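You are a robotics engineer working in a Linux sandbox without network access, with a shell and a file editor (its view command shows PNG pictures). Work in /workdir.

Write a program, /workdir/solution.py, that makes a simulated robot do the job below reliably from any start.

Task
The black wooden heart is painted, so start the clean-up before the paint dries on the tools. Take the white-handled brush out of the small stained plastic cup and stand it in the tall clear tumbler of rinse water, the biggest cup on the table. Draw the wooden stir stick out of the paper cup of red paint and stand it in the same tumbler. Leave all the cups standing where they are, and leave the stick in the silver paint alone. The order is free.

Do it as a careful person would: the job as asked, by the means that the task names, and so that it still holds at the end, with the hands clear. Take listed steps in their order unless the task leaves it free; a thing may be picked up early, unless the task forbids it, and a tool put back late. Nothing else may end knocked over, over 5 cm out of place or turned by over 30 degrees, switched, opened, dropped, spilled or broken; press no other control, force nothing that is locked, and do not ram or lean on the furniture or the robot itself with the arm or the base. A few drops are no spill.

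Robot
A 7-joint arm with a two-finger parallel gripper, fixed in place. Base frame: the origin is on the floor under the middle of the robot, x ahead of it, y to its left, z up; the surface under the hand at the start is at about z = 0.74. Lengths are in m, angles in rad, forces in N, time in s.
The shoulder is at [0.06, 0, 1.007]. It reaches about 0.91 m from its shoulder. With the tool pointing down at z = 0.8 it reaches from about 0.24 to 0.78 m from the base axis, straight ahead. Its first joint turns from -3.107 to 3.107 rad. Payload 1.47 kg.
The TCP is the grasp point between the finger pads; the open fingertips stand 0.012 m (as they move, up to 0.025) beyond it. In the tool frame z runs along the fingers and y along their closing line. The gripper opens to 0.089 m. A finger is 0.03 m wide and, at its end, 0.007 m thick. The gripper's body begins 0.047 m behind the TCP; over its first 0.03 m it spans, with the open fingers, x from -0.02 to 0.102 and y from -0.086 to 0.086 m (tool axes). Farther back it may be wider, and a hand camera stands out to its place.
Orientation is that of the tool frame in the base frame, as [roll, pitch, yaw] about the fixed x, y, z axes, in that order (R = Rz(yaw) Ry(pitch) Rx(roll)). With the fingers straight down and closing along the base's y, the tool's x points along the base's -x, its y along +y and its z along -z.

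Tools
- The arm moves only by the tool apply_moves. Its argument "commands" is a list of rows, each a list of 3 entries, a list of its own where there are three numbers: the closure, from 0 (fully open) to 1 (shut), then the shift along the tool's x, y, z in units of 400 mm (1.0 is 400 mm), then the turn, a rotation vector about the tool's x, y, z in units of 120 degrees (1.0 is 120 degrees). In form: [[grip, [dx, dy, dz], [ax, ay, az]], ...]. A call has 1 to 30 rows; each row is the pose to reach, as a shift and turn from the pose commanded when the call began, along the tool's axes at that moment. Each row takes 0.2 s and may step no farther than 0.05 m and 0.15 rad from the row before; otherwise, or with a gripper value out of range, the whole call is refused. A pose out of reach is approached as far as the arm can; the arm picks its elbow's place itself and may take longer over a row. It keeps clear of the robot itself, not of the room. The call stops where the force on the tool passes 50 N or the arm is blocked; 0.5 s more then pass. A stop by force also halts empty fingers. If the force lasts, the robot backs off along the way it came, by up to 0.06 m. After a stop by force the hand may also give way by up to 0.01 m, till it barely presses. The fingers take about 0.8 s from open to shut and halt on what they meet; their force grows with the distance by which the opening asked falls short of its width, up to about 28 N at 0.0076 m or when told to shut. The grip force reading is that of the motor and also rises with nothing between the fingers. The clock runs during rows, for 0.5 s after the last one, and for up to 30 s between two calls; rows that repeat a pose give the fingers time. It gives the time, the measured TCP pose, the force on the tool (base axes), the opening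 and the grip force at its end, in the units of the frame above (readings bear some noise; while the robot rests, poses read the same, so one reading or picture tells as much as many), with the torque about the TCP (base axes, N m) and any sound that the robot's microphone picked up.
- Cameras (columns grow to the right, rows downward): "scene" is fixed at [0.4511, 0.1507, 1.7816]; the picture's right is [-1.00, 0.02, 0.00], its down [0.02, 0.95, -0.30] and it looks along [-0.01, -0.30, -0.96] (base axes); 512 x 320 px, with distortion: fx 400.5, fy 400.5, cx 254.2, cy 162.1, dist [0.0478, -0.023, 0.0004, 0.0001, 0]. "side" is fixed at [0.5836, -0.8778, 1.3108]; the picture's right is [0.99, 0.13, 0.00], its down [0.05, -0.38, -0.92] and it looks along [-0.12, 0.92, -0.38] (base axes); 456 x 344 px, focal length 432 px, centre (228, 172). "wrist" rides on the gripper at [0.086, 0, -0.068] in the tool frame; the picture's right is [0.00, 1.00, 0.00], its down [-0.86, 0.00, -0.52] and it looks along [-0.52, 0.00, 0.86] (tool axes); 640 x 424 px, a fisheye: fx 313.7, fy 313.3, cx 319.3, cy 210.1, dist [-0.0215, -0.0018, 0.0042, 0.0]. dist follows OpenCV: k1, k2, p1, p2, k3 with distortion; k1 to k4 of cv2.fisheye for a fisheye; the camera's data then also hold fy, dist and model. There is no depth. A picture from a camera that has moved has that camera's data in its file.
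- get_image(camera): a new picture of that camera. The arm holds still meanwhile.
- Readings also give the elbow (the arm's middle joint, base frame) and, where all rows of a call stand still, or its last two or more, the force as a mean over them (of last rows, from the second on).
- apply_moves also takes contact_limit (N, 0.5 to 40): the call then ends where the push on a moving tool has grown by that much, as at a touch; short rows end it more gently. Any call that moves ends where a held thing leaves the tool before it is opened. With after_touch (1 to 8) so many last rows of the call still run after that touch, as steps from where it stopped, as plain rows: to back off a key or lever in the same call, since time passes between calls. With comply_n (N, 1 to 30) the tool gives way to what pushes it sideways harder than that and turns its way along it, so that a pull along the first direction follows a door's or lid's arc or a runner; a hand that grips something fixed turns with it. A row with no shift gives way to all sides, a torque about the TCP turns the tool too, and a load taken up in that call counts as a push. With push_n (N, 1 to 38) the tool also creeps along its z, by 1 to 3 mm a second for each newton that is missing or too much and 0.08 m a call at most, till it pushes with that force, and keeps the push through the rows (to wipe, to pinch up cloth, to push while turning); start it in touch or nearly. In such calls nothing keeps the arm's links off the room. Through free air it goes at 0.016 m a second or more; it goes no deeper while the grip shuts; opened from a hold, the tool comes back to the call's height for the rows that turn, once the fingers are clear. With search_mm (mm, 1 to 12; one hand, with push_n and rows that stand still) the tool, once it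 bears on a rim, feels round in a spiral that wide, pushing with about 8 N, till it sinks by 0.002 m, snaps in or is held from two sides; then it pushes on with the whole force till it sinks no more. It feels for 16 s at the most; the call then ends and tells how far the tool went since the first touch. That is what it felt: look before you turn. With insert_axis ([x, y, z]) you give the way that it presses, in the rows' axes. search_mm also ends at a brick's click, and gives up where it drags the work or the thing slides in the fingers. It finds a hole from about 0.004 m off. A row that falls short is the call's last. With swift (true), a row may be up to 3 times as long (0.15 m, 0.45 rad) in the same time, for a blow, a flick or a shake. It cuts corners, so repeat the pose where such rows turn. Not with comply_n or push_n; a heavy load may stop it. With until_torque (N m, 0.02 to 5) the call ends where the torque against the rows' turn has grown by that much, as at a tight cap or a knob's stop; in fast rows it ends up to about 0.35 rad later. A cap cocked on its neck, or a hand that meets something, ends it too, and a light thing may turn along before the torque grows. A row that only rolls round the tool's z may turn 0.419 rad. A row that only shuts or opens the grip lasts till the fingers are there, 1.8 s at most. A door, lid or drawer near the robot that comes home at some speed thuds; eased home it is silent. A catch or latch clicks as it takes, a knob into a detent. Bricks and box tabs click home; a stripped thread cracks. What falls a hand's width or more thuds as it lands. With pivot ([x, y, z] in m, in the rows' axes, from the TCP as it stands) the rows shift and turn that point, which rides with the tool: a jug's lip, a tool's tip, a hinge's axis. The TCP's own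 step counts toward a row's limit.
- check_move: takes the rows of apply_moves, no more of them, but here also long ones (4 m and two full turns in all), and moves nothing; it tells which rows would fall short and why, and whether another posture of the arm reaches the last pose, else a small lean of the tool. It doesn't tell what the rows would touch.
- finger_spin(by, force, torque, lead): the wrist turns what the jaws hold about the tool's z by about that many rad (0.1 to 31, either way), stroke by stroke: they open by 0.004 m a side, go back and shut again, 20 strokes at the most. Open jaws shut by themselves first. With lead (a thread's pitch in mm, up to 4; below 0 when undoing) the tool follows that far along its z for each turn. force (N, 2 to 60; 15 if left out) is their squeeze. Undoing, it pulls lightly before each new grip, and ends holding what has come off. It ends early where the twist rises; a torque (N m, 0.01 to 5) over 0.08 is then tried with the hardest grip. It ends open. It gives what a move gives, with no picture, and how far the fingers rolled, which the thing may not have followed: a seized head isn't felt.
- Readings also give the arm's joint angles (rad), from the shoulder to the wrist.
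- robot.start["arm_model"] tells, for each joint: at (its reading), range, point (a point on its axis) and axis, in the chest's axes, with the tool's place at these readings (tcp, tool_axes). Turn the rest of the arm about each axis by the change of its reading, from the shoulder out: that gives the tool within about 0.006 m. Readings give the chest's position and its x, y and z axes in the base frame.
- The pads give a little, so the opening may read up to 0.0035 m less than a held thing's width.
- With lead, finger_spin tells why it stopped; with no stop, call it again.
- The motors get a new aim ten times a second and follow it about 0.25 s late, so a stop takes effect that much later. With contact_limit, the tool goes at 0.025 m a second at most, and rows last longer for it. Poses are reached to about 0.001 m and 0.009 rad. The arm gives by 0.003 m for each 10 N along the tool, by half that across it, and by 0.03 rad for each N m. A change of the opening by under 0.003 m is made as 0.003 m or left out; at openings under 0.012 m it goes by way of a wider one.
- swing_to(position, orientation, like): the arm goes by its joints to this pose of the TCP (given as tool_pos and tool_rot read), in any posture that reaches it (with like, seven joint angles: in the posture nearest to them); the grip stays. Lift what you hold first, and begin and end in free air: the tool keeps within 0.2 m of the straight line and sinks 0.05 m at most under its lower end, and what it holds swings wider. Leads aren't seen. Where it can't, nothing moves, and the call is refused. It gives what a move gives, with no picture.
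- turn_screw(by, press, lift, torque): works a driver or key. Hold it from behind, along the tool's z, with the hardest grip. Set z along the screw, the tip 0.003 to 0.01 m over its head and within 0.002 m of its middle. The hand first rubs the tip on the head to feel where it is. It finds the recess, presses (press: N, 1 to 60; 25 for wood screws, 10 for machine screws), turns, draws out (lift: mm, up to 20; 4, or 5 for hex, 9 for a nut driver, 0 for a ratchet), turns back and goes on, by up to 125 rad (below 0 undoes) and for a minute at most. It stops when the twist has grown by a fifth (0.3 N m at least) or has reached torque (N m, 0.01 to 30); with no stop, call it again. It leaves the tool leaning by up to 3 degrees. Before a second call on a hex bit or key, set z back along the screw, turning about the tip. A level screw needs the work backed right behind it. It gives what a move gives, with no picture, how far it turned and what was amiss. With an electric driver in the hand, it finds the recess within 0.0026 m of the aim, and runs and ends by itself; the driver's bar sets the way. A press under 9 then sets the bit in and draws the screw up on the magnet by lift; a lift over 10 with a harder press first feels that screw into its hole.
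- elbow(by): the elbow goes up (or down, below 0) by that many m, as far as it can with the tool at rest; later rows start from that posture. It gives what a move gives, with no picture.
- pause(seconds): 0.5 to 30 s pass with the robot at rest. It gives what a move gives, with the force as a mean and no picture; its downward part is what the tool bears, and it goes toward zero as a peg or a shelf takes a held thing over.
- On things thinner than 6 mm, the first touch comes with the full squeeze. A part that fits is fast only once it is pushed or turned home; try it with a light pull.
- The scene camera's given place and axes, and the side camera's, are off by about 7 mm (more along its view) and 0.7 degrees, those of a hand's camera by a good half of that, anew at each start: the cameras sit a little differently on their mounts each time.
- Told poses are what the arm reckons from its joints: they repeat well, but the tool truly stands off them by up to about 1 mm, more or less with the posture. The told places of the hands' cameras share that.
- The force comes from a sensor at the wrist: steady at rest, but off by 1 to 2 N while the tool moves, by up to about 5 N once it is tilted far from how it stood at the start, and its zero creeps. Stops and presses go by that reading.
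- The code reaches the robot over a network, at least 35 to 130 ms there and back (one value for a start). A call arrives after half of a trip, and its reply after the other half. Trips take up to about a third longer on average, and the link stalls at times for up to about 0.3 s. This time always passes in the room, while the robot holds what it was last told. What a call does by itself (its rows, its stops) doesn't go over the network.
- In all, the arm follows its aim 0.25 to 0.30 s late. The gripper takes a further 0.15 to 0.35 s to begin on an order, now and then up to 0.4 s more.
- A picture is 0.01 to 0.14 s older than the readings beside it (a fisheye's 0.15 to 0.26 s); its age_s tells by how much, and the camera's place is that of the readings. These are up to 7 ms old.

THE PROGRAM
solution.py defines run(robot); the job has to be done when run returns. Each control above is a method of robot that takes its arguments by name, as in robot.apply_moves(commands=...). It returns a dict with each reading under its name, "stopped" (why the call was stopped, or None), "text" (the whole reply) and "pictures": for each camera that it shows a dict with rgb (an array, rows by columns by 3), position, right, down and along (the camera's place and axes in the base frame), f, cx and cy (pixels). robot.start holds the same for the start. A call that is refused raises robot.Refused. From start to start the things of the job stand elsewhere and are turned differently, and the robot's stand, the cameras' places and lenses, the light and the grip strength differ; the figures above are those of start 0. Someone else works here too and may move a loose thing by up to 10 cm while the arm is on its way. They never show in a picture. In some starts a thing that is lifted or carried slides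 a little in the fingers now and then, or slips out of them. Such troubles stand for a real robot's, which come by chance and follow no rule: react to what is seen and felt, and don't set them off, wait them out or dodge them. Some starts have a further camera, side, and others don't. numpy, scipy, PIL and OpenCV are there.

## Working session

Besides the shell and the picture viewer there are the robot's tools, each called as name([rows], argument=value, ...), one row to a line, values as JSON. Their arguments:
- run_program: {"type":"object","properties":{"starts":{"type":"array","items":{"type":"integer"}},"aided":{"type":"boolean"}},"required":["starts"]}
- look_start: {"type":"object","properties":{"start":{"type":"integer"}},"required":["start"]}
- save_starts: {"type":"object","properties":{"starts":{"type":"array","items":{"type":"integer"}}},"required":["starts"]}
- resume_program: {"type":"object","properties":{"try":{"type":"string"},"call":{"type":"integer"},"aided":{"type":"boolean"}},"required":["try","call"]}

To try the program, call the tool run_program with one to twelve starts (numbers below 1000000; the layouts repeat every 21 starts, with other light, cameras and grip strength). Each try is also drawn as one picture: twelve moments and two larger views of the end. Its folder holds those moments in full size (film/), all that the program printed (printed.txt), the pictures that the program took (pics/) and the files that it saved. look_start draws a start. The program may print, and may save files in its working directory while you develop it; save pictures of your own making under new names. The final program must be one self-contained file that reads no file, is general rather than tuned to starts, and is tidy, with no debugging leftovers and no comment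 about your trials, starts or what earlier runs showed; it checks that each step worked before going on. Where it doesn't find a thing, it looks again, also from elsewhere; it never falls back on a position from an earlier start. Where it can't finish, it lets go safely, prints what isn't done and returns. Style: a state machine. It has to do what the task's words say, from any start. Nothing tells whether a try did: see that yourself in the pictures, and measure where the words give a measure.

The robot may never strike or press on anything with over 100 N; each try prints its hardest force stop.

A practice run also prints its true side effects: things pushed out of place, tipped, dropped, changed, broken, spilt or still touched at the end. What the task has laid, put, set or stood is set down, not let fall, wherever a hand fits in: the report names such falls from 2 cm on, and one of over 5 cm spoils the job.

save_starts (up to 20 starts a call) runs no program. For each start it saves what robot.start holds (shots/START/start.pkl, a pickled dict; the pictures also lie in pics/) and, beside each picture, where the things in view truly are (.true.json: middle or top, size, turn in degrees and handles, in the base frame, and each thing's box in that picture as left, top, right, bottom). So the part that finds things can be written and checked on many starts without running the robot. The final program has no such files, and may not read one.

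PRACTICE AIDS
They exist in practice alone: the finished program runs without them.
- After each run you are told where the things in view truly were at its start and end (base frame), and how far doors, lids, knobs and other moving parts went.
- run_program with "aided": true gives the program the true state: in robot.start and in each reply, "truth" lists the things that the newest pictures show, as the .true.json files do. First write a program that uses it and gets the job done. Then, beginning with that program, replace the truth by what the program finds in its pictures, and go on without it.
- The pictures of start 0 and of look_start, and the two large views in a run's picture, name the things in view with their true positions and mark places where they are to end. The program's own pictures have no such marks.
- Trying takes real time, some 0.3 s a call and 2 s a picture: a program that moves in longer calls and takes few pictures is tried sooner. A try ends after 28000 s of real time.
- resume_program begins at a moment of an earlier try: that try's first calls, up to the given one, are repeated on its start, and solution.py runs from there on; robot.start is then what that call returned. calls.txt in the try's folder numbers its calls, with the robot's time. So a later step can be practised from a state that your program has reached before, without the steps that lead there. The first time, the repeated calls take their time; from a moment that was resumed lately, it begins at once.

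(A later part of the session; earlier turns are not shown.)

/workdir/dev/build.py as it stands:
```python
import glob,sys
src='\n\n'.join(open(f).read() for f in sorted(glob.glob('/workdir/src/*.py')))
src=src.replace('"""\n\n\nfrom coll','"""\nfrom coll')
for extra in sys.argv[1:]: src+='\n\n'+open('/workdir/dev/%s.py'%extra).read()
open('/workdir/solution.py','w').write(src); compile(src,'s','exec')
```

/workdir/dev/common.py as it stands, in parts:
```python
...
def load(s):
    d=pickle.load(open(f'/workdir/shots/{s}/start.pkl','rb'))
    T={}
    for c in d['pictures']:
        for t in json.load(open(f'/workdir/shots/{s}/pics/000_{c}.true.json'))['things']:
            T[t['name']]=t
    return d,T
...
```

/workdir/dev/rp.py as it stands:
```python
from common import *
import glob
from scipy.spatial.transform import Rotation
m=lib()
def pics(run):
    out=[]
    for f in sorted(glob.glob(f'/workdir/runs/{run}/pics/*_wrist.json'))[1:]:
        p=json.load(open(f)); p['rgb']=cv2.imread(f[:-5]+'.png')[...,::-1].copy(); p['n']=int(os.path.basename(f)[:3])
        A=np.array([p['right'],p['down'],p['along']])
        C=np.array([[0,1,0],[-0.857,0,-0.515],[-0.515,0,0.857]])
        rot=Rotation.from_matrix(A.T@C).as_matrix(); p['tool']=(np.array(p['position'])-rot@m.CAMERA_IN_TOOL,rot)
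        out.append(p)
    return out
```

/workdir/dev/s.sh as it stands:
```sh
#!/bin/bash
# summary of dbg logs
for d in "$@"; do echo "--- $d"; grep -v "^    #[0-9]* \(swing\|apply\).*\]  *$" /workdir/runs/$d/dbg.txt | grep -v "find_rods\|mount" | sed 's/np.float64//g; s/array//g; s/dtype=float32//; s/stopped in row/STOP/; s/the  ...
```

run_program(starts=[151,153,154,158,159,163,166,170], aided=true)

```text
start 151: the program ran to its end; ended at 149 s after 101 calls; force stops 0; side effects: none; picture: runs/053_start151/film.png
truly, at the start (base frame, m): art brush middle [0.822, -0.067, 0.814], turned 179.0 degrees; rinse cup middle [0.229, -0.063, 0.795], turned 163.0 degrees; red stir stick middle [0.577, -0.154, 0.791], turned -20.0 degrees; gold paint flip lid middle [0.532, -0.354, 0.836], turned to -0.0 degrees (shut 0.0, open 150.0); gold paint cap middle [0.532, -0.354, 0.824], turned -1.0 degrees; pearl paint flip lid middle [0.557, -0.298, 0.836], turned to -0.0 degrees (shut 0.0, open 150.0)
truly, at the end (base frame, m): art brush middle [0.822, -0.067, 0.814], turned 179.0 degrees; rinse cup middle [0.229, -0.063, 0.795], turned 163.0 degrees; red stir stick middle [0.226, -0.066, 0.79], turned -87.0 degrees; pearl paint flip lid middle [0.557, -0.298, 0.836], turned to -0.0 degrees (shut 0.0, open 150.0); pearl paint cap middle [0.557, -0.298, 0.824], turned -5.0 degrees; gold paint flip lid middle [0.532, -0.354, 0.836], turned to -0.0 degrees (shut 0.0, open 150.0); gold paint cap middle [0.532, -0.354, 0.824], turned -1.0 degrees
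truly, parts that move: gold paint flip lid turns from 0 (shut) to 150 (open) degrees: -0 at the start, -0 to -0 on the way, -0 at the end; pearl paint flip lid turns from 0 (shut) to 150 (open) degrees: -0 at the start, -0 to -0 on the way, -0 at the end
The stir stick slipped out of the fingers; looking for it.
The stir stick stands in the tumbler.
NOT DONE: the brush is not seen standing in the tumbler.

start 153: the program ran to its end; ended at 148 s after 83 calls; force stops 0; side effects: none; picture: runs/053_start153/film.png
truly, at the start (base frame, m): art brush middle [0.822, -0.017, 0.814], turned 179.0 degrees; rinse cup middle [0.366, -0.083, 0.795], turned -12.0 degrees; red stir stick middle [0.577, -0.104, 0.791], turned -20.0 degrees; red paint tube middle [0.623, 0.01, 0.83], turned 173.0 degrees; texture paste tube middle [0.68, 0.039, 0.837], turned 169.0 degrees
truly, at the end (base frame, m): art brush middle [0.822, -0.017, 0.814], turned 179.0 degrees; rinse cup middle [0.366, -0.083, 0.795], turned -12.0 degrees; red stir stick middle [0.37, -0.088, 0.79], turned -34.0 degrees; pearl paint flip lid middle [0.557, -0.248, 0.836], turned to -0.0 degrees (shut 0.0, open 150.0); red paint tube middle [0.623, 0.01, 0.83], turned 173.0 degrees; red paint cup middle [0.585, -0.089, 0.768], turned -5.0 degrees; pearl paint cap middle [0.557, -0.248, 0.824], turned -5.0 degrees; gold paint flip lid middle [0.532, -0.304, 0.836], turned to -0.0 degrees (shut 0.0, open 150.0); gold paint cap middle [0.532, -0.304, 0.824], turned -1.0 degrees; pearl paint bottle middle [0.557, -0.248, 0.784], turned -5.0 degrees; tube cap middle [0.623, 0.01, 0.751], turned 173.0 degrees; gold paint bottle middle [0.532, -0.304, 0.784], turned -1.0 degrees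; texture paste tube middle [0.68, 0.039, 0.837], turned 169.0 degrees; gold paint cup middle [0.647, -0.108, 0.768], turned -10.0 degrees
truly, parts that move: pearl paint flip lid turns from 0 (shut) to 150 (open) degrees: -0 at the start, -0 to -0 on the way, -0 at the end; gold paint flip lid turns from 0 (shut) to 150 (open) degrees: -0 at the start, -0 to -0 on the way, -0 at the end
The stir stick slipped out of the fingers; looking for it.
The stir stick stands in the tumbler.
NOT DONE: the brush is not seen standing in the tumbler.

start 154: the program ran to its end; ended at 148 s after 83 calls; force stops 0; side effects: none; picture: runs/053_start154/film.png
truly, at the start (base frame, m): art brush middle [0.822, -0.067, 0.814], turned 179.0 degrees; rinse cup middle [0.374, -0.069, 0.795], turned 3.0 degrees; red stir stick middle [0.577, -0.154, 0.791], turned -20.0 degrees; pearl paint flip lid middle [0.557, -0.298, 0.836], turned to -0.0 degrees (shut 0.0, open 150.0); gold paint flip lid middle [0.532, -0.354, 0.836], turned to -0.0 degrees (shut 0.0, open 150.0); pearl paint cap middle [0.557, -0.298, 0.824], turned -5.0 degrees; gold paint cap middle [0.532, -0.354, 0.824], turned -1.0 degrees; pearl paint bottle middle [0.557, -0.298, 0.784], turned -5.0 degrees; gold paint bottle middle [0.532, -0.354, 0.784], turned -1.0 degrees; red paint cup middle [0.585, -0.139, 0.768], turned -6.0 degrees; red paint tube middle [0.623, -0.04, 0.83], turned 173.0 degrees; gold paint cup middle [0.647, -0.158, 0.768], turned -10.0 degrees
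truly, at the end (base frame, m): art brush middle [0.822, -0.067, 0.814], turned 179.0 degrees; rinse cup middle [0.374, -0.069, 0.795], turned 3.0 degrees; red stir stick middle [0.37, -0.069, 0.79], turned -138.0 degrees; red paint tube middle [0.623, -0.04, 0.83], turned 173.0 degrees; red paint cup middle [0.585, -0.138, 0.768], turned -5.0 degrees; texture paste tube middle [0.68, -0.011, 0.837], turned 169.0 degrees; tube cap middle [0.623, -0.04, 0.751], turned 173.0 degrees; pearl paint flip lid middle [0.557, -0.298, 0.836], turned to -0.0 degrees (shut 0.0, open 150.0); pearl paint cap middle [0.557, -0.298, 0.824], turned -5.0 degrees; gold paint cup middle [0.647, -0.158, 0.768], turned -10.0 degrees; tube cap middle [0.68, -0.011, 0.754], turned 169.0 degrees; gold paint flip lid middle [0.532, -0.354, 0.836], turned to -0.0 degrees (shut 0.0, open 150.0); pearl paint bottle middle [0.557, -0.298, 0.784], turned -5.0 degrees; gold paint cap middle [0.532, -0.354, 0.824], turned -1.0 degrees
truly, parts that move: pearl paint flip lid turns from 0 (shut) to 150 (open) degrees: -0 at the start, -0 to -0 on the way, -0 at the end; gold paint flip lid turns from 0 (shut) to 150 (open) degrees: -0 at the start, -0 to -0 on the way, -0 at the end
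The stir stick slipped out of the fingers; looking for it.
The stir stick stands in the tumbler.
NOT DONE: the brush is not seen standing in the tumbler.

start 158: the program ran to its end; ended at 147 s after 84 calls; force stops 0; side effects: none; picture: runs/053_start158/film.png
truly, at the start (base frame, m): art brush middle [0.822, -0.017, 0.814], turned 179.0 degrees; rinse cup middle [0.285, -0.042, 0.795], turned 9.0 degrees; red stir stick middle [0.577, -0.104, 0.791], turned -20.0 degrees; gold paint flip lid middle [0.532, -0.304, 0.836], turned to -0.0 degrees (shut 0.0, open 150.0); gold paint cap middle [0.532, -0.304, 0.824], turned -1.0 degrees; pearl paint flip lid middle [0.557, -0.248, 0.836], turned to -0.0 degrees (shut 0.0, open 150.0); pearl paint cap middle [0.557, -0.248, 0.824], turned -5.0 degrees; gold paint bottle middle [0.532, -0.304, 0.784], turned -1.0 degrees; pearl paint bottle middle [0.557, -0.248, 0.784], turned -5.0 degrees
truly, at the end (base frame, m): art brush middle [0.822, -0.017, 0.814], turned 179.0 degrees; rinse cup middle [0.285, -0.042, 0.795], turned 9.0 degrees; red stir stick middle [0.283, -0.044, 0.79], turned -38.0 degrees; pearl paint flip lid middle [0.557, -0.248, 0.836], turned to -0.0 degrees (shut 0.0, open 150.0); pearl paint cap middle [0.557, -0.248, 0.824], turned -5.0 degrees; red paint cup middle [0.585, -0.087, 0.768], turned -4.0 degrees; red paint tube middle [0.623, 0.01, 0.83], turned 173.0 degrees; gold paint flip lid middle [0.532, -0.304, 0.836], turned to -0.0 degrees (shut 0.0, open 150.0); gold paint cap middle [0.532, -0.304, 0.824], turned -1.0 degrees
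truly, parts that move: gold paint flip lid turns from 0 (shut) to 150 (open) degrees: -0 at the start, -0 to -0 on the way, -0 at the end; pearl paint flip lid turns from 0 (shut) to 150 (open) degrees: -0 at the start, -0 to -0 on the way, -0 at the end
The stir stick slipped out of the fingers; looking for it.
The stir stick stands in the tumbler.
NOT DONE: the brush is not seen standing in the tumbler.

start 159: the program ran to its end; ended at 156 s after 87 calls; force stops 0; side effects: none; picture: runs/053_start159/film.png
truly, at the start (base frame, m): art brush middle [0.822, -0.017, 0.814], turned 179.0 degrees; rinse cup middle [0.354, -0.1, 0.795], turned 53.0 degrees; red stir stick middle [0.577, -0.104, 0.791], turned -20.0 degrees; gold paint flip lid middle [0.532, -0.304, 0.836], turned to -0.0 degrees (shut 0.0, open 150.0); gold paint cap middle [0.532, -0.304, 0.824], turned -1.0 degrees; pearl paint flip lid middle [0.557, -0.248, 0.836], turned to -0.0 degrees (shut 0.0, open 150.0); pearl paint cap middle [0.557, -0.248, 0.824], turned -5.0 degrees; gold paint bottle middle [0.532, -0.304, 0.784], turned -1.0 degrees; pearl paint bottle middle [0.557, -0.248, 0.784], turned -5.0 degrees
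truly, at the end (base frame, m): art brush middle [0.822, -0.017, 0.814], turned 179.0 degrees; rinse cup middle [0.354, -0.1, 0.795], turned 53.0 degrees; red stir stick middle [0.336, -0.108, 0.798], turned 127.0 degrees; pearl paint flip lid middle [0.557, -0.248, 0.836], turned to -0.0 degrees (shut 0.0, open 150.0); gold paint flip lid middle [0.532, -0.304, 0.836], turned to -0.0 degrees (shut 0.0, open 150.0); pearl paint cap middle [0.557, -0.248, 0.824], turned -5.0 degrees; gold paint cap middle [0.532, -0.304, 0.824], turned -1.0 degrees; pearl paint bottle middle [0.557, -0.248, 0.784], turned -5.0 degrees; gold paint bottle middle [0.532, -0.304, 0.784], turned -1.0 degrees; red paint cup middle [0.587, -0.089, 0.768], turned -8.0 degrees; red paint tube middle [0.623, 0.01, 0.83], turned 173.0 degrees; gold paint cup middle [0.647, -0.108, 0.768], turned -10.0 degrees
truly, parts that move: gold paint flip lid turns from 0 (shut) to 150 (open) degrees: -0 at the start, -0 to -0 on the way, -0 at the end; pearl paint flip lid turns from 0 (shut) to 150 (open) degrees: -0 at the start, -0 to -0 on the way, -0 at the end
The stir stick slipped out of the fingers; looking for it.
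The stir stick stands in the tumbler.
NOT DONE: the brush is not seen standing in the tumbler.

start 163: the program ran to its end; ended at 153 s after 85 calls; force stops 0; side effects: none; picture: runs/053_start163/film.png
truly, at the start (base frame, m): art brush middle [0.822, -0.117, 0.814], turned 179.0 degrees; rinse cup middle [0.321, -0.151, 0.795], turned -2.0 degrees; red stir stick middle [0.577, -0.204, 0.791], turned -20.0 degrees; red paint tube middle [0.623, -0.09, 0.83], turned 173.0 degrees; red paint cup middle [0.585, -0.189, 0.768], turned -6.0 degrees; texture paste tube middle [0.68, -0.061, 0.837], turned 169.0 degrees; pearl paint flip lid middle [0.557, -0.348, 0.836], turned to -0.0 degrees (shut 0.0, open 150.0); tube cap middle [0.623, -0.09, 0.751], turned 173.0 degrees; pearl paint cap middle [0.557, -0.348, 0.824], turned -5.0 degrees
truly, at the end (base frame, m): art brush middle [0.822, -0.117, 0.814], turned 179.0 degrees; rinse cup middle [0.321, -0.151, 0.795], turned -2.0 degrees; red stir stick middle [0.319, -0.147, 0.79], turned -93.0 degrees; pearl paint flip lid middle [0.557, -0.348, 0.836], turned to -0.0 degrees (shut 0.0, open 150.0); pearl paint cap middle [0.557, -0.348, 0.824], turned -5.0 degrees; red paint tube middle [0.623, -0.09, 0.83], turned 173.0 degrees; red paint cup middle [0.588, -0.189, 0.768], turned -9.0 degrees; gold paint flip lid middle [0.532, -0.404, 0.836], turned to -0.0 degrees (shut 0.0, open 150.0); gold paint cap middle [0.532, -0.404, 0.824], turned -1.0 degrees; pearl paint bottle middle [0.557, -0.348, 0.784], turned -5.0 degrees
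truly, parts that move: pearl paint flip lid turns from 0 (shut) to 150 (open) degrees: -0 at the start, -0 to -0 on the way, -0 at the end; gold paint flip lid turns from 0 (shut) to 150 (open) degrees: -0 at the start, -0 to -0 on the way, -0 at the end
The stir stick slipped out of the fingers; looking for it.
The stir stick stands in the tumbler.
NOT DONE: the brush is not seen standing in the tumbler.

start 166: the program ran to its end; ended at 183 s after 102 calls; force stops 0; side effects: none; picture: runs/053_start166/film.png
truly, at the start (base frame, m): art brush middle [0.822, -0.117, 0.814], turned 179.0 degrees; rinse cup middle [0.417, -0.539, 0.795], turned 153.0 degrees; red stir stick middle [0.577, -0.204, 0.791], turned -20.0 degrees; pearl paint flip lid middle [0.557, -0.348, 0.836], turned to -0.0 degrees (shut 0.0, open 150.0); pearl paint cap middle [0.557, -0.348, 0.824], turned -5.0 degrees; gold paint flip lid middle [0.532, -0.404, 0.836], turned to -0.0 degrees (shut 0.0, open 150.0); gold paint cap middle [0.532, -0.404, 0.824], turned -1.0 degrees; red paint tube middle [0.623, -0.09, 0.83], turned 173.0 degrees; red paint cup middle [0.585, -0.189, 0.768], turned -6.0 degrees; pearl paint bottle middle [0.557, -0.348, 0.784], turned -5.0 degrees; gold paint bottle middle [0.532, -0.404, 0.784], turned -1.0 degrees
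truly, at the end (base frame, m): art brush middle [0.822, -0.117, 0.814], turned 179.0 degrees; rinse cup middle [0.417, -0.539, 0.795], turned 153.0 degrees; red stir stick middle [0.415, -0.541, 0.79], turned -18.0 degrees; gold paint flip lid middle [0.532, -0.404, 0.836], turned to -0.0 degrees (shut 0.0, open 150.0); gold paint cap middle [0.532, -0.404, 0.824], turned -1.0 degrees; pearl paint flip lid middle [0.557, -0.348, 0.836], turned to -0.0 degrees (shut 0.0, open 150.0); gold paint bottle middle [0.532, -0.404, 0.784], turned -1.0 degrees; pearl paint cap middle [0.557, -0.348, 0.824], turned -5.0 degrees; pearl paint bottle middle [0.557, -0.348, 0.784], turned -5.0 degrees; portion cup middle [0.691, -0.549, 0.766], turned 157.0 degrees; portion cup middle [0.694, -0.42, 0.766], turned 161.0 degrees
truly, parts that move: pearl paint flip lid turns from 0 (shut) to 150 (open) degrees: -0 at the start, -0 to -0 on the way, -0 at the end; gold paint flip lid turns from 0 (shut) to 150 (open) degrees: -0 at the start, -0 to -0 on the way, -0 at the end
The stir stick slipped out of the fingers; looking for it.
The stir stick stands in the tumbler.
NOT DONE: the brush is not seen standing in the tumbler.

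start 170: the program ran to its end; ended at 212 s after 125 calls; force stops 0; side effects: none; picture: runs/053_start170/film.png
truly, at the start (base frame, m): art brush middle [0.872, -0.067, 0.814], turned 179.0 degrees; rinse cup middle [0.294, -0.139, 0.795], turned 117.0 degrees; red stir stick middle [0.627, -0.154, 0.791], turned -20.0 degrees; red paint tube middle [0.673, -0.04, 0.83], turned 173.0 degrees; pearl paint flip lid middle [0.607, -0.298, 0.836], turned to -0.0 degrees (shut 0.0, open 150.0); pearl paint cap middle [0.607, -0.298, 0.824], turned -5.0 degrees; red paint cup middle [0.635, -0.139, 0.768], turned -6.0 degrees; gold paint flip lid middle [0.582, -0.354, 0.836], turned to -0.0 degrees (shut 0.0, open 150.0); gold paint cap middle [0.582, -0.354, 0.824], turned -1.0 degrees; pearl paint bottle middle [0.607, -0.298, 0.784], turned -5.0 degrees; texture paste tube middle [0.73, -0.011, 0.837], turned 169.0 degrees; tube cap middle [0.673, -0.04, 0.751], turned 173.0 degrees; gold paint cup middle [0.697, -0.158, 0.768], turned -10.0 degrees; gold paint bottle middle [0.582, -0.354, 0.784], turned -1.0 degrees
truly, at the end (base frame, m): art brush middle [0.872, -0.067, 0.814], turned 179.0 degrees; rinse cup middle [0.294, -0.139, 0.795], turned 117.0 degrees; red stir stick middle [0.292, -0.142, 0.79], turned -69.0 degrees; pearl paint flip lid middle [0.607, -0.298, 0.836], turned to -0.0 degrees (shut 0.0, open 150.0); gold paint flip lid middle [0.582, -0.354, 0.836], turned to -0.0 degrees (shut 0.0, open 150.0); pearl paint cap middle [0.607, -0.298, 0.824], turned -5.0 degrees; gold paint cap middle [0.582, -0.354, 0.824], turned -1.0 degrees; pearl paint bottle middle [0.607, -0.298, 0.784], turned -5.0 degrees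; gold paint bottle middle [0.582, -0.354, 0.784], turned -1.0 degrees
truly, parts that move: pearl paint flip lid turns from 0 (shut) to 150 (open) degrees: -0 at the start, -0 to -0 on the way, -0 at the end; gold paint flip lid turns from 0 (shut) to 150 (open) degrees: -0 at the start, -0 to -0 on the way, -0 at the end
The stir stick slipped out of the fingers; looking for it.
The stir stick stands in the tumbler.
NOT DONE: the brush is not seen standing in the tumbler.
```

```bash
cd /workdir && for s in 151 153 154 158 159 163 166 170; do echo "--- $s: $(grep '^== ' runs/053_start$s/dbg.txt | awk '{print $2}' | tr '\n' ' ')"; grep "HOOK\|^{'name" runs/053_start$s/dbg.txt | cut -c1-110 | tr '\n' ' '; echo; grep inhand runs/053_start$s/dbg.txt | tail -1; done; python3 dev/build.py shim slip5
```

```text
--- 151: survey locate approach grasp draw carry confirm survey locate approach grasp draw carry lower release confirm choose locate choose 
HOOK slip stir stick 0.4 {'name': 'red stir stick', 'centre': [0.323, -0.169, 0.741], 'size': [0.01, 0.002, 0.114], 'yaw': -57.0, 'tilt 
   inhand middle true [ 0.0184 -0.0004  0.0355] est [ 0.0234 -0.0002  0.0349]
--- 153: survey locate approach grasp draw carry confirm survey locate approach grasp draw carry lower release confirm choose locate choose 
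HOOK slip stir stick 0.25 {'name': 'red stir stick', 'centre': [0.42, -0.172, 0.741], 'size': [0.01, 0.002, 0.114], 'yaw': -27.0, 'tilt' 
   inhand middle true [-0.0112 -0.0006  0.0402] est [-0.0164 -0.0007  0.0369]
--- 154: survey locate approach grasp draw carry confirm survey locate approach grasp draw carry lower release confirm choose locate choose 
HOOK slip stir stick 0.55 {'name': 'red stir stick', 'centre': [0.371, -0.156, 0.741], 'size': [0.01, 0.002, 0.114], 'yaw': -53.0, 'tilt 
   inhand middle true [-0.0197 -0.0004  0.0372] est [-0.021   0.0005  0.0373]
--- 158: survey locate approach grasp draw carry confirm survey locate approach grasp draw carry lower release confirm choose locate choose 
HOOK slip stir stick 0.25 {'name': 'red stir stick', 'centre': [0.409, -0.184, 0.741], 'size': [0.01, 0.002, 0.114], 'yaw': -25.0, 'tilt 
   inhand middle true [-0.0117 -0.0001  0.039 ] est [-0.0161 -0.0002  0.0381]
--- 159: survey locate approach grasp draw carry confirm survey locate approach grasp draw carry lower release confirm choose locate choose 
HOOK slip stir stick 0.55 {'name': 'red stir stick', 'centre': [0.383, -0.181, 0.741], 'size': [0.01, 0.002, 0.114], 'yaw': 153.0, 'tilt 
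   inhand middle true [-0.0171 -0.0005  0.0393] est [-0.0189 -0.0003  0.0365]
--- 163: survey locate approach grasp draw carry confirm survey locate approach grasp draw carry lower release confirm choose locate choose 
HOOK slip stir stick 0.25 {'name': 'red stir stick', 'centre': [0.414, -0.251, 0.741], 'size': [0.01, 0.002, 0.114], 'yaw': -17.0, 'tilt 
   inhand middle true [-0.0142  0.0005  0.0424] est [-0.0125  0.0002  0.0442]
--- 166: survey locate approach grasp draw carry confirm survey locate approach drag locate approach grasp draw carry lower release confirm choose locate choose 
HOOK slip stir stick 0.4 {'name': 'red stir stick', 'centre': [0.397, -0.386, 0.741], 'size': [0.01, 0.002, 0.114], 'yaw': -15.0, 'tilt 
   inhand middle true [-0.0195 -0.0005  0.0385] est [-0.0207 -0.0007  0.0389]
--- 170: survey locate approach grasp draw carry confirm survey locate approach drag locate approach grasp draw carry lower release confirm choose locate choose 
HOOK slip stir stick 0.4 {'name': 'red stir stick', 'centre': [0.381, -0.185, 0.741], 'size': [0.01, 0.002, 0.114], 'yaw': -65.0, 'tilt 
   inhand middle true [-0.0112 -0.0006  0.0403] est [-0.0139  0.0004  0.0414]
```

run_program(starts=[152,155,157,160,165,168], aided=true)

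```text
start 152: the program ran to its end; ended at 374 s after 169 calls; force stops 0; side effects: white brush was dropped, not set down; picture: runs/054_start152/film.png
truly, at the start (base frame, m): art brush middle [0.872, -0.067, 0.814], turned 179.0 degrees; rinse cup middle [0.383, -0.243, 0.795], turned 125.0 degrees; red stir stick middle [0.627, -0.154, 0.791], turned -20.0 degrees; pearl paint flip lid middle [0.607, -0.298, 0.836], turned to -0.0 degrees (shut 0.0, open 150.0); pearl paint cap middle [0.607, -0.298, 0.824], turned -5.0 degrees; gold paint flip lid middle [0.582, -0.354, 0.836], turned to -0.0 degrees (shut 0.0, open 150.0); gold paint cap middle [0.582, -0.354, 0.824], turned -1.0 degrees; red paint tube middle [0.673, -0.04, 0.83], turned 173.0 degrees; red paint cup middle [0.635, -0.139, 0.768], turned -6.0 degrees; pearl paint bottle middle [0.607, -0.298, 0.784], turned -5.0 degrees; gold paint bottle middle [0.582, -0.354, 0.784], turned -1.0 degrees
truly, at the end (base frame, m): art brush middle [0.665, -0.136, 0.811], turned -133.0 degrees; rinse cup middle [0.383, -0.243, 0.795], turned 125.0 degrees; red stir stick middle [0.621, -0.131, 0.794], turned -56.0 degrees; tote lid middle [0.575, 0.445, 0.886], turned -90.0 degrees; storage tote middle [0.575, 0.445, 0.737], turned -90.0 degrees
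truly, parts that move: pearl paint flip lid turns from 0 (shut) to 150 (open) degrees: -0 at the start, -0 to -0 on the way, -0 at the end; gold paint flip lid turns from 0 (shut) to 150 (open) degrees: -0 at the start, -0 to -0 on the way, -0 at the end
The brush slipped out of the fingers; looking for it.
Leaving the brush: it is not found.
NOT DONE: the stir stick is not seen standing in the tumbler.
NOT DONE: the brush is not seen standing in the tumbler.

start 155: the program ran to its end; ended at 163 s after 90 calls; force stops 0; side effects: none; picture: runs/054_start155/film.png
truly, at the start (base frame, m): art brush middle [0.872, -0.017, 0.814], turned 179.0 degrees; rinse cup middle [0.399, -0.092, 0.795], turned -33.0 degrees; red stir stick middle [0.627, -0.104, 0.791], turned -20.0 degrees; red paint tube middle [0.673, 0.01, 0.83], turned 173.0 degrees
truly, at the end (base frame, m): art brush middle [0.387, -0.071, 0.819], turned -83.0 degrees; rinse cup middle [0.399, -0.092, 0.795], turned -33.0 degrees; red stir stick middle [0.629, -0.107, 0.791], turned -19.0 degrees; pearl paint flip lid middle [0.607, -0.248, 0.836], turned to -0.0 degrees (shut 0.0, open 150.0); pearl paint cap middle [0.607, -0.248, 0.824], turned -5.0 degrees; gold paint flip lid middle [0.582, -0.304, 0.836], turned to -0.0 degrees (shut 0.0, open 150.0); gold paint cap middle [0.582, -0.304, 0.824], turned -1.0 degrees; pearl paint bottle middle [0.607, -0.248, 0.784], turned -5.0 degrees; gold paint bottle middle [0.582, -0.304, 0.784], turned -1.0 degrees; red paint cup middle [0.635, -0.09, 0.768], turned -8.0 degrees; red paint tube middle [0.673, 0.01, 0.83], turned 173.0 degrees; gold paint cup middle [0.697, -0.108, 0.768], turned -10.0 degrees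; tube cap middle [0.673, 0.01, 0.751], turned 173.0 degrees; texture paste tube middle [0.73, 0.039, 0.837], turned 169.0 degrees
truly, parts that move: pearl paint flip lid turns from 0 (shut) to 150 (open) degrees: -0 at the start, -0 to -0 on the way, -0 at the end; gold paint flip lid turns from 0 (shut) to 150 (open) degrees: -0 at the start, -0 to -0 on the way, -0 at the end
The brush slipped out of the fingers; looking for it.
NOT DONE: the stir stick is not seen standing in the tumbler.
The brush stands in the tumbler.

start 157: the program ran to its end; ended at 167 s after 84 calls; force stops 0; side effects: none; picture: runs/054_start157/film.png
truly, at the start (base frame, m): art brush middle [0.872, -0.067, 0.814], turned 179.0 degrees; rinse cup middle [0.48, -0.072, 0.795], turned -118.0 degrees; red stir stick middle [0.627, -0.154, 0.791], turned -20.0 degrees; gold paint flip lid middle [0.582, -0.354, 0.836], turned to -0.0 degrees (shut 0.0, open 150.0); pearl paint flip lid middle [0.607, -0.298, 0.836], turned to -0.0 degrees (shut 0.0, open 150.0); gold paint cap middle [0.582, -0.354, 0.824], turned -1.0 degrees
truly, at the end (base frame, m): art brush middle [0.717, -0.1, 0.744], turned 51.0 degrees; rinse cup middle [0.48, -0.072, 0.795], turned -118.0 degrees; red stir stick middle [0.627, -0.154, 0.791], turned -20.0 degrees; red paint tube middle [0.673, -0.04, 0.83], turned 173.0 degrees; texture paste tube middle [0.73, -0.011, 0.837], turned 169.0 degrees; silver stir stick middle [0.782, -0.096, 0.791], turned 88.0 degrees; red paint cup middle [0.635, -0.139, 0.768], turned -6.0 degrees; tube cap middle [0.673, -0.04, 0.751], turned 173.0 degrees; silver paint cup middle [0.764, -0.095, 0.768], turned -14.0 degrees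; gold paint cup middle [0.697, -0.158, 0.768], turned -10.0 degrees; tube cap middle [0.73, -0.011, 0.754], turned 169.0 degrees; pearl paint flip lid middle [0.607, -0.298, 0.836], turned to -0.0 degrees (shut 0.0, open 150.0); alcohol bottle cap middle [0.963, -0.06, 0.902], turned -77.0 degrees; pearl paint cap middle [0.607, -0.298, 0.824], turned -5.0 degrees; stained cup middle [0.871, -0.092, 0.771], turned -20.0 degrees; pearl paint bottle middle [0.607, -0.298, 0.784], turned -5.0 degrees
truly, parts that move: gold paint flip lid turns from 0 (shut) to 150 (open) degrees: -0 at the start, -0 to -0 on the way, -0 at the end; pearl paint flip lid turns from 0 (shut) to 150 (open) degrees: -0 at the start, -0 to -0 on the way, -0 at the end
The brush slipped out of the fingers; looking for it.
Leaving the brush: it is out of reach.
NOT DONE: the stir stick is not seen standing in the tumbler.
NOT DONE: the brush is not seen standing in the tumbler.

start 160: the program ran to its end; ended at 160 s after 94 calls; force stops 0; side effects: none; picture: runs/054_start160/film.png
truly, at the start (base frame, m): art brush middle [0.822, -0.017, 0.814], turned 179.0 degrees; rinse cup middle [0.287, -0.147, 0.795], turned -66.0 degrees; red stir stick middle [0.577, -0.104, 0.791], turned -20.0 degrees; gold paint flip lid middle [0.532, -0.304, 0.836], turned to -0.0 degrees (shut 0.0, open 150.0); gold paint cap middle [0.532, -0.304, 0.824], turned -1.0 degrees; pearl paint flip lid middle [0.557, -0.248, 0.836], turned to -0.0 degrees (shut 0.0, open 150.0); pearl paint cap middle [0.557, -0.248, 0.824], turned -5.0 degrees; gold paint bottle middle [0.532, -0.304, 0.784], turned -1.0 degrees; pearl paint bottle middle [0.557, -0.248, 0.784], turned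 -5.0 degrees
truly, at the end (base frame, m): art brush middle [0.269, -0.134, 0.818], turned 39.0 degrees; rinse cup middle [0.287, -0.147, 0.795], turned -66.0 degrees; red stir stick middle [0.577, -0.104, 0.791], turned -20.0 degrees; pearl paint flip lid middle [0.557, -0.248, 0.836], turned to -0.0 degrees (shut 0.0, open 150.0); gold paint flip lid middle [0.532, -0.304, 0.836], turned to -0.0 degrees (shut 0.0, open 150.0); pearl paint cap middle [0.557, -0.248, 0.824], turned -5.0 degrees; gold paint cap middle [0.532, -0.304, 0.824], turned -1.0 degrees; pearl paint bottle middle [0.557, -0.248, 0.784], turned -5.0 degrees; gold paint bottle middle [0.532, -0.304, 0.784], turned -1.0 degrees; red paint cup middle [0.585, -0.089, 0.768], turned -6.0 degrees; red paint tube middle [0.623, 0.01, 0.83], turned 173.0 degrees; gold paint cup middle [0.647, -0.108, 0.768], turned -10.0 degrees
truly, parts that move: gold paint flip lid turns from 0 (shut) to 150 (open) degrees: -0 at the start, -0 to -0 on the way, -0 at the end; pearl paint flip lid turns from 0 (shut) to 150 (open) degrees: -0 at the start, -0 to -0 on the way, -0 at the end
The brush slipped out of the fingers; looking for it.
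NOT DONE: the stir stick is not seen standing in the tumbler.
The brush stands in the tumbler.

start 165: the program ran to its end; ended at 91 s after 51 calls; force stops 0; side effects: white brush was dropped, not set down; picture: runs/054_start165/film.png
truly, at the start (base frame, m): art brush middle [0.822, -0.117, 0.814], turned 179.0 degrees; rinse cup middle [0.421, -0.148, 0.795], turned -138.0 degrees; red stir stick middle [0.577, -0.204, 0.791], turned -20.0 degrees; red paint tube middle [0.623, -0.09, 0.83], turned 173.0 degrees; tote lid middle [0.525, 0.395, 0.886], turned -90.0 degrees; texture paste tube middle [0.68, -0.061, 0.837], turned 169.0 degrees
truly, at the end (base frame, m): art brush middle [0.764, -0.234, 0.744], turned -148.0 degrees; rinse cup middle [0.421, -0.148, 0.795], turned -138.0 degrees; red stir stick middle [0.577, -0.204, 0.791], turned -20.0 degrees; alcohol bottle cap middle [0.913, -0.11, 0.902], turned -77.0 degrees; silver stir stick middle [0.732, -0.146, 0.791], turned 87.0 degrees; texture paste tube middle [0.68, -0.061, 0.837], turned 169.0 degrees; red paint tube middle [0.623, -0.09, 0.83], turned 173.0 degrees; silver paint cup middle [0.714, -0.145, 0.768], turned -14.0 degrees; gold paint cup middle [0.647, -0.208, 0.768], turned -10.0 degrees; stained cup middle [0.822, -0.143, 0.771], turned -21.0 degrees; pearl paint flip lid middle [0.557, -0.348, 0.836], turned to -0.0 degrees (shut 0.0, open 150.0); pearl paint cap middle [0.557, -0.348, 0.824], turned -5.0 degrees; alcohol bottle middle [0.913, -0.11, 0.823], turned -77.0 degrees; red paint cup middle [0.585, -0.189, 0.768], turned -6.0 degrees; tube cap middle [0.68, -0.061, 0.754], turned 169.0 degrees; tube cap middle [0.623, -0.09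, 0.751], turned 173.0 degrees
truly, parts that move: pearl paint flip lid turns from 0 (shut) to 150 (open) degrees: -0 at the start, -0 to -0 on the way, -0 at the end; gold paint flip lid turns from 0 (shut) to 150 (open) degrees: -0 at the start, -0 to -0 on the way, -0 at the end
The brush slipped out of the fingers; looking for it.
Leaving the brush: it is out of reach.
NOT DONE: the stir stick is not seen standing in the tumbler.
NOT DONE: the brush is not seen standing in the tumbler.

start 168: the program ran to its end; ended at 90 s after 51 calls; force stops 0; side effects: none; picture: runs/054_start168/film.png
truly, at the start (base frame, m): art brush middle [0.822, -0.067, 0.814], turned 179.0 degrees; rinse cup middle [0.346, -0.113, 0.795], turned -153.0 degrees; red stir stick middle [0.577, -0.154, 0.791], turned -20.0 degrees; gold paint flip lid middle [0.532, -0.354, 0.836], turned to -0.0 degrees (shut 0.0, open 150.0); pearl paint flip lid middle [0.557, -0.298, 0.836], turned to -0.0 degrees (shut 0.0, open 150.0); gold paint cap middle [0.532, -0.354, 0.824], turned -1.0 degrees; pearl paint cap middle [0.557, -0.298, 0.824], turned -5.0 degrees; gold paint bottle middle [0.532, -0.354, 0.784], turned -1.0 degrees; pearl paint bottle middle [0.557, -0.298, 0.784], turned -5.0 degrees; red paint cup middle [0.585, -0.139, 0.768], turned -6.0 degrees
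truly, at the end (base frame, m): art brush middle [0.706, -0.178, 0.744], turned -164.0 degrees; rinse cup middle [0.346, -0.113, 0.795], turned -153.0 degrees; red stir stick middle [0.577, -0.154, 0.791], turned -20.0 degrees; texture paste tube middle [0.68, -0.011, 0.837], turned 169.0 degrees; red paint tube middle [0.623, -0.04, 0.83], turned 173.0 degrees; silver stir stick middle [0.732, -0.096, 0.791], turned 87.0 degrees; alcohol bottle cap middle [0.913, -0.06, 0.902], turned -77.0 degrees; silver paint cup middle [0.714, -0.095, 0.768], turned -14.0 degrees; gold paint cup middle [0.647, -0.158, 0.768], turned -10.0 degrees; red paint cup middle [0.585, -0.139, 0.768], turned -6.0 degrees; stained cup middle [0.821, -0.092, 0.771], turned -21.0 degrees; tube cap middle [0.68, -0.011, 0.754], turned 169.0 degrees; tube cap middle [0.623, -0.04, 0.751], turned 173.0 degrees; pearl paint flip lid middle [0.557, -0.298, 0.836], turned to -0.0 degrees (shut 0.0, open 150.0); pearl paint cap middle [0.557, -0.298, 0.824], turned -5.0 degrees; alcohol bottle middle [0.913, -0.06, 0.823], turned -77.0 degrees
truly, parts that move: gold paint flip lid turns from 0 (shut) to 150 (open) degrees: -0 at the start, -0 to -0 on the way, -0 at the end; pearl paint flip lid turns from 0 (shut) to 150 (open) degrees: -0 at the start, -0 to -0 on the way, -0 at the end
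The brush slipped out of the fingers; looking for it.
Leaving the brush: it is out of reach.
NOT DONE: the stir stick is not seen standing in the tumbler.
NOT DONE: the brush is not seen standing in the tumbler.
```

```bash
cd /workdir && W=200 dev/s.sh 054_start157 054_start165 054_start168 054_start152 054_start155 054_start160| sed -n '/HOOK/,/== choose/p' | grep -v "find_tumblers\|follow_tumbler\|find_standing\|'stir\|== survey\|== confirm\|REFUSED"; cat dev/u2.py; python3 - <<'E'
import pickle,numpy as np,cv2
ims=[]
for s in (157,165,168,152):
    L=pickle.load(open('/workdir/runs/054_start%d/log.pkl'%s,'rb'))
    A=[p for p in L if p['tag']=='locate'][-1]; ims.append(A['rgb'])
cv2.imwrite('/workdir/v/b054.png',np.vstack([np.hstack(ims[:2]),np.hstack(ims[2:])])[:,:,::-1])
E
```

```text
HOOK slip brush 0.55
{'name': 'art brush', 'centre': [0.717, -0.1, 0.744], 'size': [0.008, 0.008, 0.16], 'yaw': 51.0, 'tilt': 90, 'foot_top_z': [0.738, 0.75]} [ 0.482 -0.074 0.74 ]
 find_rod 8.2s ('brush', None)
 find_rod 11.2s ('brush', None)
 find_rod 18.6s ('brush', '0.41 mid [ 0.719 -0.1 0.74 ] ax [ 0.78 -0.63 0.02] err [ 0.0024 -0.0001 -0.0045]')
== locate brush 126.6
 find_rod 6.0s ('brush', '0.51 mid [ 0.72 -0.101 0.746] ax [ 0.75 -0.64 0.17] err [ 0.0026 -0.0011 0.0021]')
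== approach brush 135.8
 #74 apply 156.3 [0.7553, -0.1318, 0.8211] [-0.1, 0.9, -0.0, 1.2, -0.1, 0.9, 0.6] 0.0361 gf 0.1 [-0.1, 0.1, 0.2] STOP 9: touch
 pick z [ 0.4955 -0.14 -0.8572] x [-0.7149 -0.6263 -0.311 ] slant 108.0
== locate brush 156.3
 find_rod 6.3s ('brush', '0.51 mid [ 0.72 -0.103 0.748] ax [ 0.79 -0.62 0.01] err [ 0.0027 -0.0027 0.0037]')
== approach brush 167.2
 pick z [ 0.4955 -0.14 -0.8572] x [-0.7149 -0.6263 -0.311 ] slant 
== choose 167.2
HOOK slip brush 0.25
{'name': 'art brush', 'centre': [0.764, -0.234, 0.744], 'size': [0.008, 0.008, 0.16], 'yaw': -148.0, 'tilt': 90, 'foot_top_z': [0.738, 0.75]} [ 0.424 -0.148 0.74 ]
 find_rod 9.1s ('brush', '0.62 mid [ 0.769 -0.235 0.738] ax [ 0.52 -0.85 -0.07] err [ 0.005 -0.001 -0.0062]')
== locate brush 73.7
 find_rod 7.3s ('brush', '0.83 mid [ 0.767 -0.237 0.747] ax [ 0.52 -0.84 -0.11] err [ 0.0027 -0.0025 0.0032]')
== approach brush 91.1
 pick z [ 0.2917 -0.319 -0.9018] x [-0.8219 -0.5658 -0.0657] slant 
== choose 91.1
HOOK slip brush 0.25
{'name': 'art brush', 'centre': [0.706, -0.178, 0.744], 'size': [0.008, 0.008, 0.16], 'yaw': -164.0, 'tilt': 90, 'foot_top_z': [0.738, 0.75]} [ 0.348 -0.114 0.74 ]
 find_rod 7.9s ('brush', '0.66 mid [ 0.709 -0.18 0.741] ax [ 0.28 -0.96 0.02] err [ 0.0028 -0.0018 -0.0031]')
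== locate brush 73.5
 find_rod 8.4s ('brush', '0.85 mid [ 0.707 -0.18 0.743] ax [ 0.29 -0.96 0.01] err [ 0.0008 -0.0021 -0.0014]')
== approach brush 90.0
 pick z [ 0.2977 -0.2925 -0.9088] x [-0.8109 -0.5798 -0.079 ] slant 
== choose 90.0
HOOK slip brush 0.4
{'name': 'art brush', 'centre': [0.665, -0.136, 0.811], 'size': [0.008, 0.008, 0.16], 'yaw': -133.0, 'tilt': 34, 'foot_top_z': [0.742, 0.881]} [ 0.386 -0.24 0.74 ]
 find_rod 8.2s ('brush', None)
 find_rod 11.5s ('brush', '0.49 mid [ 0.73 -0.127 0.823] ax [-0.91 -0.19 0.37] err [0.065 0.0087 0.0116]')
== locate brush 86.5
 find_rod 3.4s ('brush', None)
 find_rod 6.1s ('brush', None)
 find_rod 12.6s ('brush', '0.50 mid [ 0.724 -0.13 0.828] ax [-0.91 -0.2 0.36] err [0.0585 0.0064 0.017 ]')
== locate brush 128.5
 find_rod 2.5s ('brush', None)
 find_rod 8.0s ('brush', None)
 find_rod 11.2s ('brush', None)
 find_rod 20.3s ('brush', '0.24 mid [ 0.662 -0.157 0.768] ax [-0.89 -0.1 0.44] err [-0.0029 -0.0208 -0.0427]')
== locate brush 187.2
 find_rod 2.7s ('brush', None)
 find_rod 7.9s ('brush', None)
 find_rod 12.3s ('brush', '0.49 mid [ 0.729 -0.128 0.822] ax [-0.91 -0.2 0.37] err [0.0644 0.0084 0.0108]')
== locate brush 241.4
 find_rod 3.1s ('brush', None)
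 find_rod 7.9s ('brush', None)
 find_rod 10.7s ('brush', None)
 find_rod 17.9s ('brush', '0.26 mid [ 0.717 -0.165 0.762] ax [-0.94 -0.26 0.21] err [ 0.0523 -0.0286 -0.0489]')
== locate brush 304.9
 find_rod 3.4s ('brush', None)
 find_rod 8.0s ('brush', None)
 find_rod 11.8s ('brush', None)
 find_rod 20.1s ('brush', None)
== choose 374.3
HOOK slip brush 0.55
{'name': 'art brush', 'centre': [0.501, -0.053, 0.744], 'size': [0.008, 0.008, 0.16], 'yaw': 81.0, 'tilt': 90, 'foot_top_z': [0.738, 0.75]} [ 0.4 -0.089 0.74 ]
 find_rod 8.5s ('brush', '0.69 mid [ 0.501 -0.051 0.733] ax [ 0.99 -0.14 -0.01] err [ 0. 0.002 -0.0112]')
== locate brush 88.3
 find_rod 8.6s ('brush', '0.84 mid [ 0.504 -0.053 0.747] ax [ 0.99 -0.16 -0.04] err [0.0034 0.0002 0.0034]')
== approach brush 97.9
 find_shift 0.0s (([ 0.002, -0.002, 0. ], ), (0.7283850435257804))
 pick z [-0.1215 0.0199 -0.9924] x [ 0.9793 -0.1606 -0.1232] slant 85.0
== grasp brush 116.0
 #68 apply 121.5 [0.5597, -0.0629, 0.766] [-0.1, 0.5, -0.0, 2.0, 0.0, 0.8, 0.0] 0.0365 gf 0.1 [-0.3, 0.0, 0.5] STOP 6: touch
== draw brush 123.9
== carry brush 129.2
 inhand middle true [-0.0562 0.0001 0.0296] est [-0.0531 0.0009 0.0259]
 place z [-0.4728 0.8178 -0.328 ] x [-0.1586 0.2871 0.9447] axis [-0.121 0.2095 0.9703] foot [ 0.0054 -0.0094 -0.004 ]
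== lower brush 134.7
 inhand middle true [-0.0559 -0.0005 0.0298] est [-0.0531 0.0009 0.0259]
 #79 apply 145.7 [0.3931, -0.091, 0.8854] [-0.4, 0.6, -0.2, 1.8, 0.5, 2.0, -2.9] 0.0061 gf 26.7 [-0.5, -0.1, 0.5] STOP 10: touch
 inhand middle true [-0.0559 -0.0001 0.0293] est [-0.0531 0.0009 0.0259]
== release brush 145.7
== choose 162.6
HOOK slip brush 0.55
{'name': 'art brush', 'centre': [0.617, -0.218, 0.744], 'size': [0.008, 0.008, 0.16], 'yaw': -139.0, 'tilt': 90, 'foot_top_z': [0.738, 0.75]} [ 0.288 -0.146 0.74 ]
 find_rod 9.9s ('brush', '0.71 mid [ 0.617 -0.22 0.743] ax [ 0.64 -0.76 0.03] err [ 0.0005 -0.0015 -0.0008]')
== locate brush 74.5
 find_rod 5.5s ('brush', '0.81 mid [ 0.618 -0.221 0.743] ax [ 0.65 -0.76 -0.02] err [ 0.0005 -0.0026 -0.0008]')
== approach brush 90.6
 find_shift 0.0s (([0.001, 0. , 0. ], ), (0.7025469606830378))
 pick z [-0.0127 0.0147 -0.9998] x [-0.6523 0.7577 0.0195] slant 90.0
== grasp brush 111.0
 #67 apply 116.7 [0.6545, -0.2631, 0.7652] [-0.4, 0.9, 0.0, 1.3, -0.0, 0.9, -2.7] 0.0361 gf 0.1 [-0.5, -0.1, 0.4] STOP 7: touch
== draw brush 120.0
== carry brush 124.6
 inhand middle true [ 0.0575 -0.0003 0.0228] est [ 0.0553 -0.0014 0.0229]
 place z [-0.8414 0.4858 -0.2366] x [ 0.2036 -0.1205 -0.9716] axis [-0.2095 0.121 0.9703] foot [ 0.0094 -0.0054 -0.004 ]
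== lower brush 131.0
 inhand middle true [0.0572 0.0002 0.0221] est [ 0.0553 -0.0014 0.0229]
 #78 apply 142.8 [0.2861, -0.1459, 0.8833] [-0.3, 0.6, -0.3, 1.8, 0.0, 2.1, -0.2] 0.0064 gf 27.0 [-1.0, 1.8, -0.1] STOP 11: touch
 inhand middle true [0.058 0.0002 0.021 ] est [ 0.0553 -0.0014 0.0229]
== release brush 142.8
== choose 160.0
import sys,pickle,glob,time
from rp import *
import numpy as np
from itertools import islice
for run in sys.argv[1:]:
    L=pickle.load(open('/workdir/runs/%s/log.pkl'%run,'rb'))
    st=pickle.load(open(sorted(glob.glob('/workdir/shots/*/start.pkl'))[0],'rb')); kin=m.Kinematics(st)
    idx=[i for i,p in enumerate(L) if p['tag']=='locate' and p['rod'][0][2]<0.765]
    i=idx[1]; j=max(k for k in range(1,i) if L[k]['tag']=='survey' and L[k-1]['tag']!='survey')
    allv=[m.View(p,*p['tool'],p['grip'],L[i]['shift']) for p in L[:i+1]]; views=allv[j:]
    rod=m.Rod(m.STICK,*L[i]['rod']); tumbler=L[i]['tumbler']
    def clut(rod):
        cl=m.Clutter(views,rod.top); cl.clear(rod.line(),0.012,rod.top[2]-0.04); cl.fill([tumbler],m.RIM_RADIUS+0.01,m.TABLE+0.12); return cl
    cl=clut(rod)
    sl=lambda r,c:[np.degrees(np.arccos(-p.rot[:,2]@r.axis)).round() for p in islice(m.pick_options(r,tumbler,[],c,kin),1)]
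    t=time.time(); sh=m.roomy_shifts(rod,tumbler,allv,cl,kin)
    print(run,rod.top.round(3),rod.axis.round(2),tumbler.round(3),'slant',sl(rod,cl),len(sh),'shifts',sh[:2,:2].round(2).tolist())
    for d in islice(m.drag_options(rod,sh,tumbler,cl,kin),1):
        r2=rod.transformed(d.end-d.touch)
        print('    ',(d.end-d.touch).round(2),'z',d.rot[:,2].round(2),'%.1fs'%(time.time()-t),'then slant',sl(r2,cl))
```

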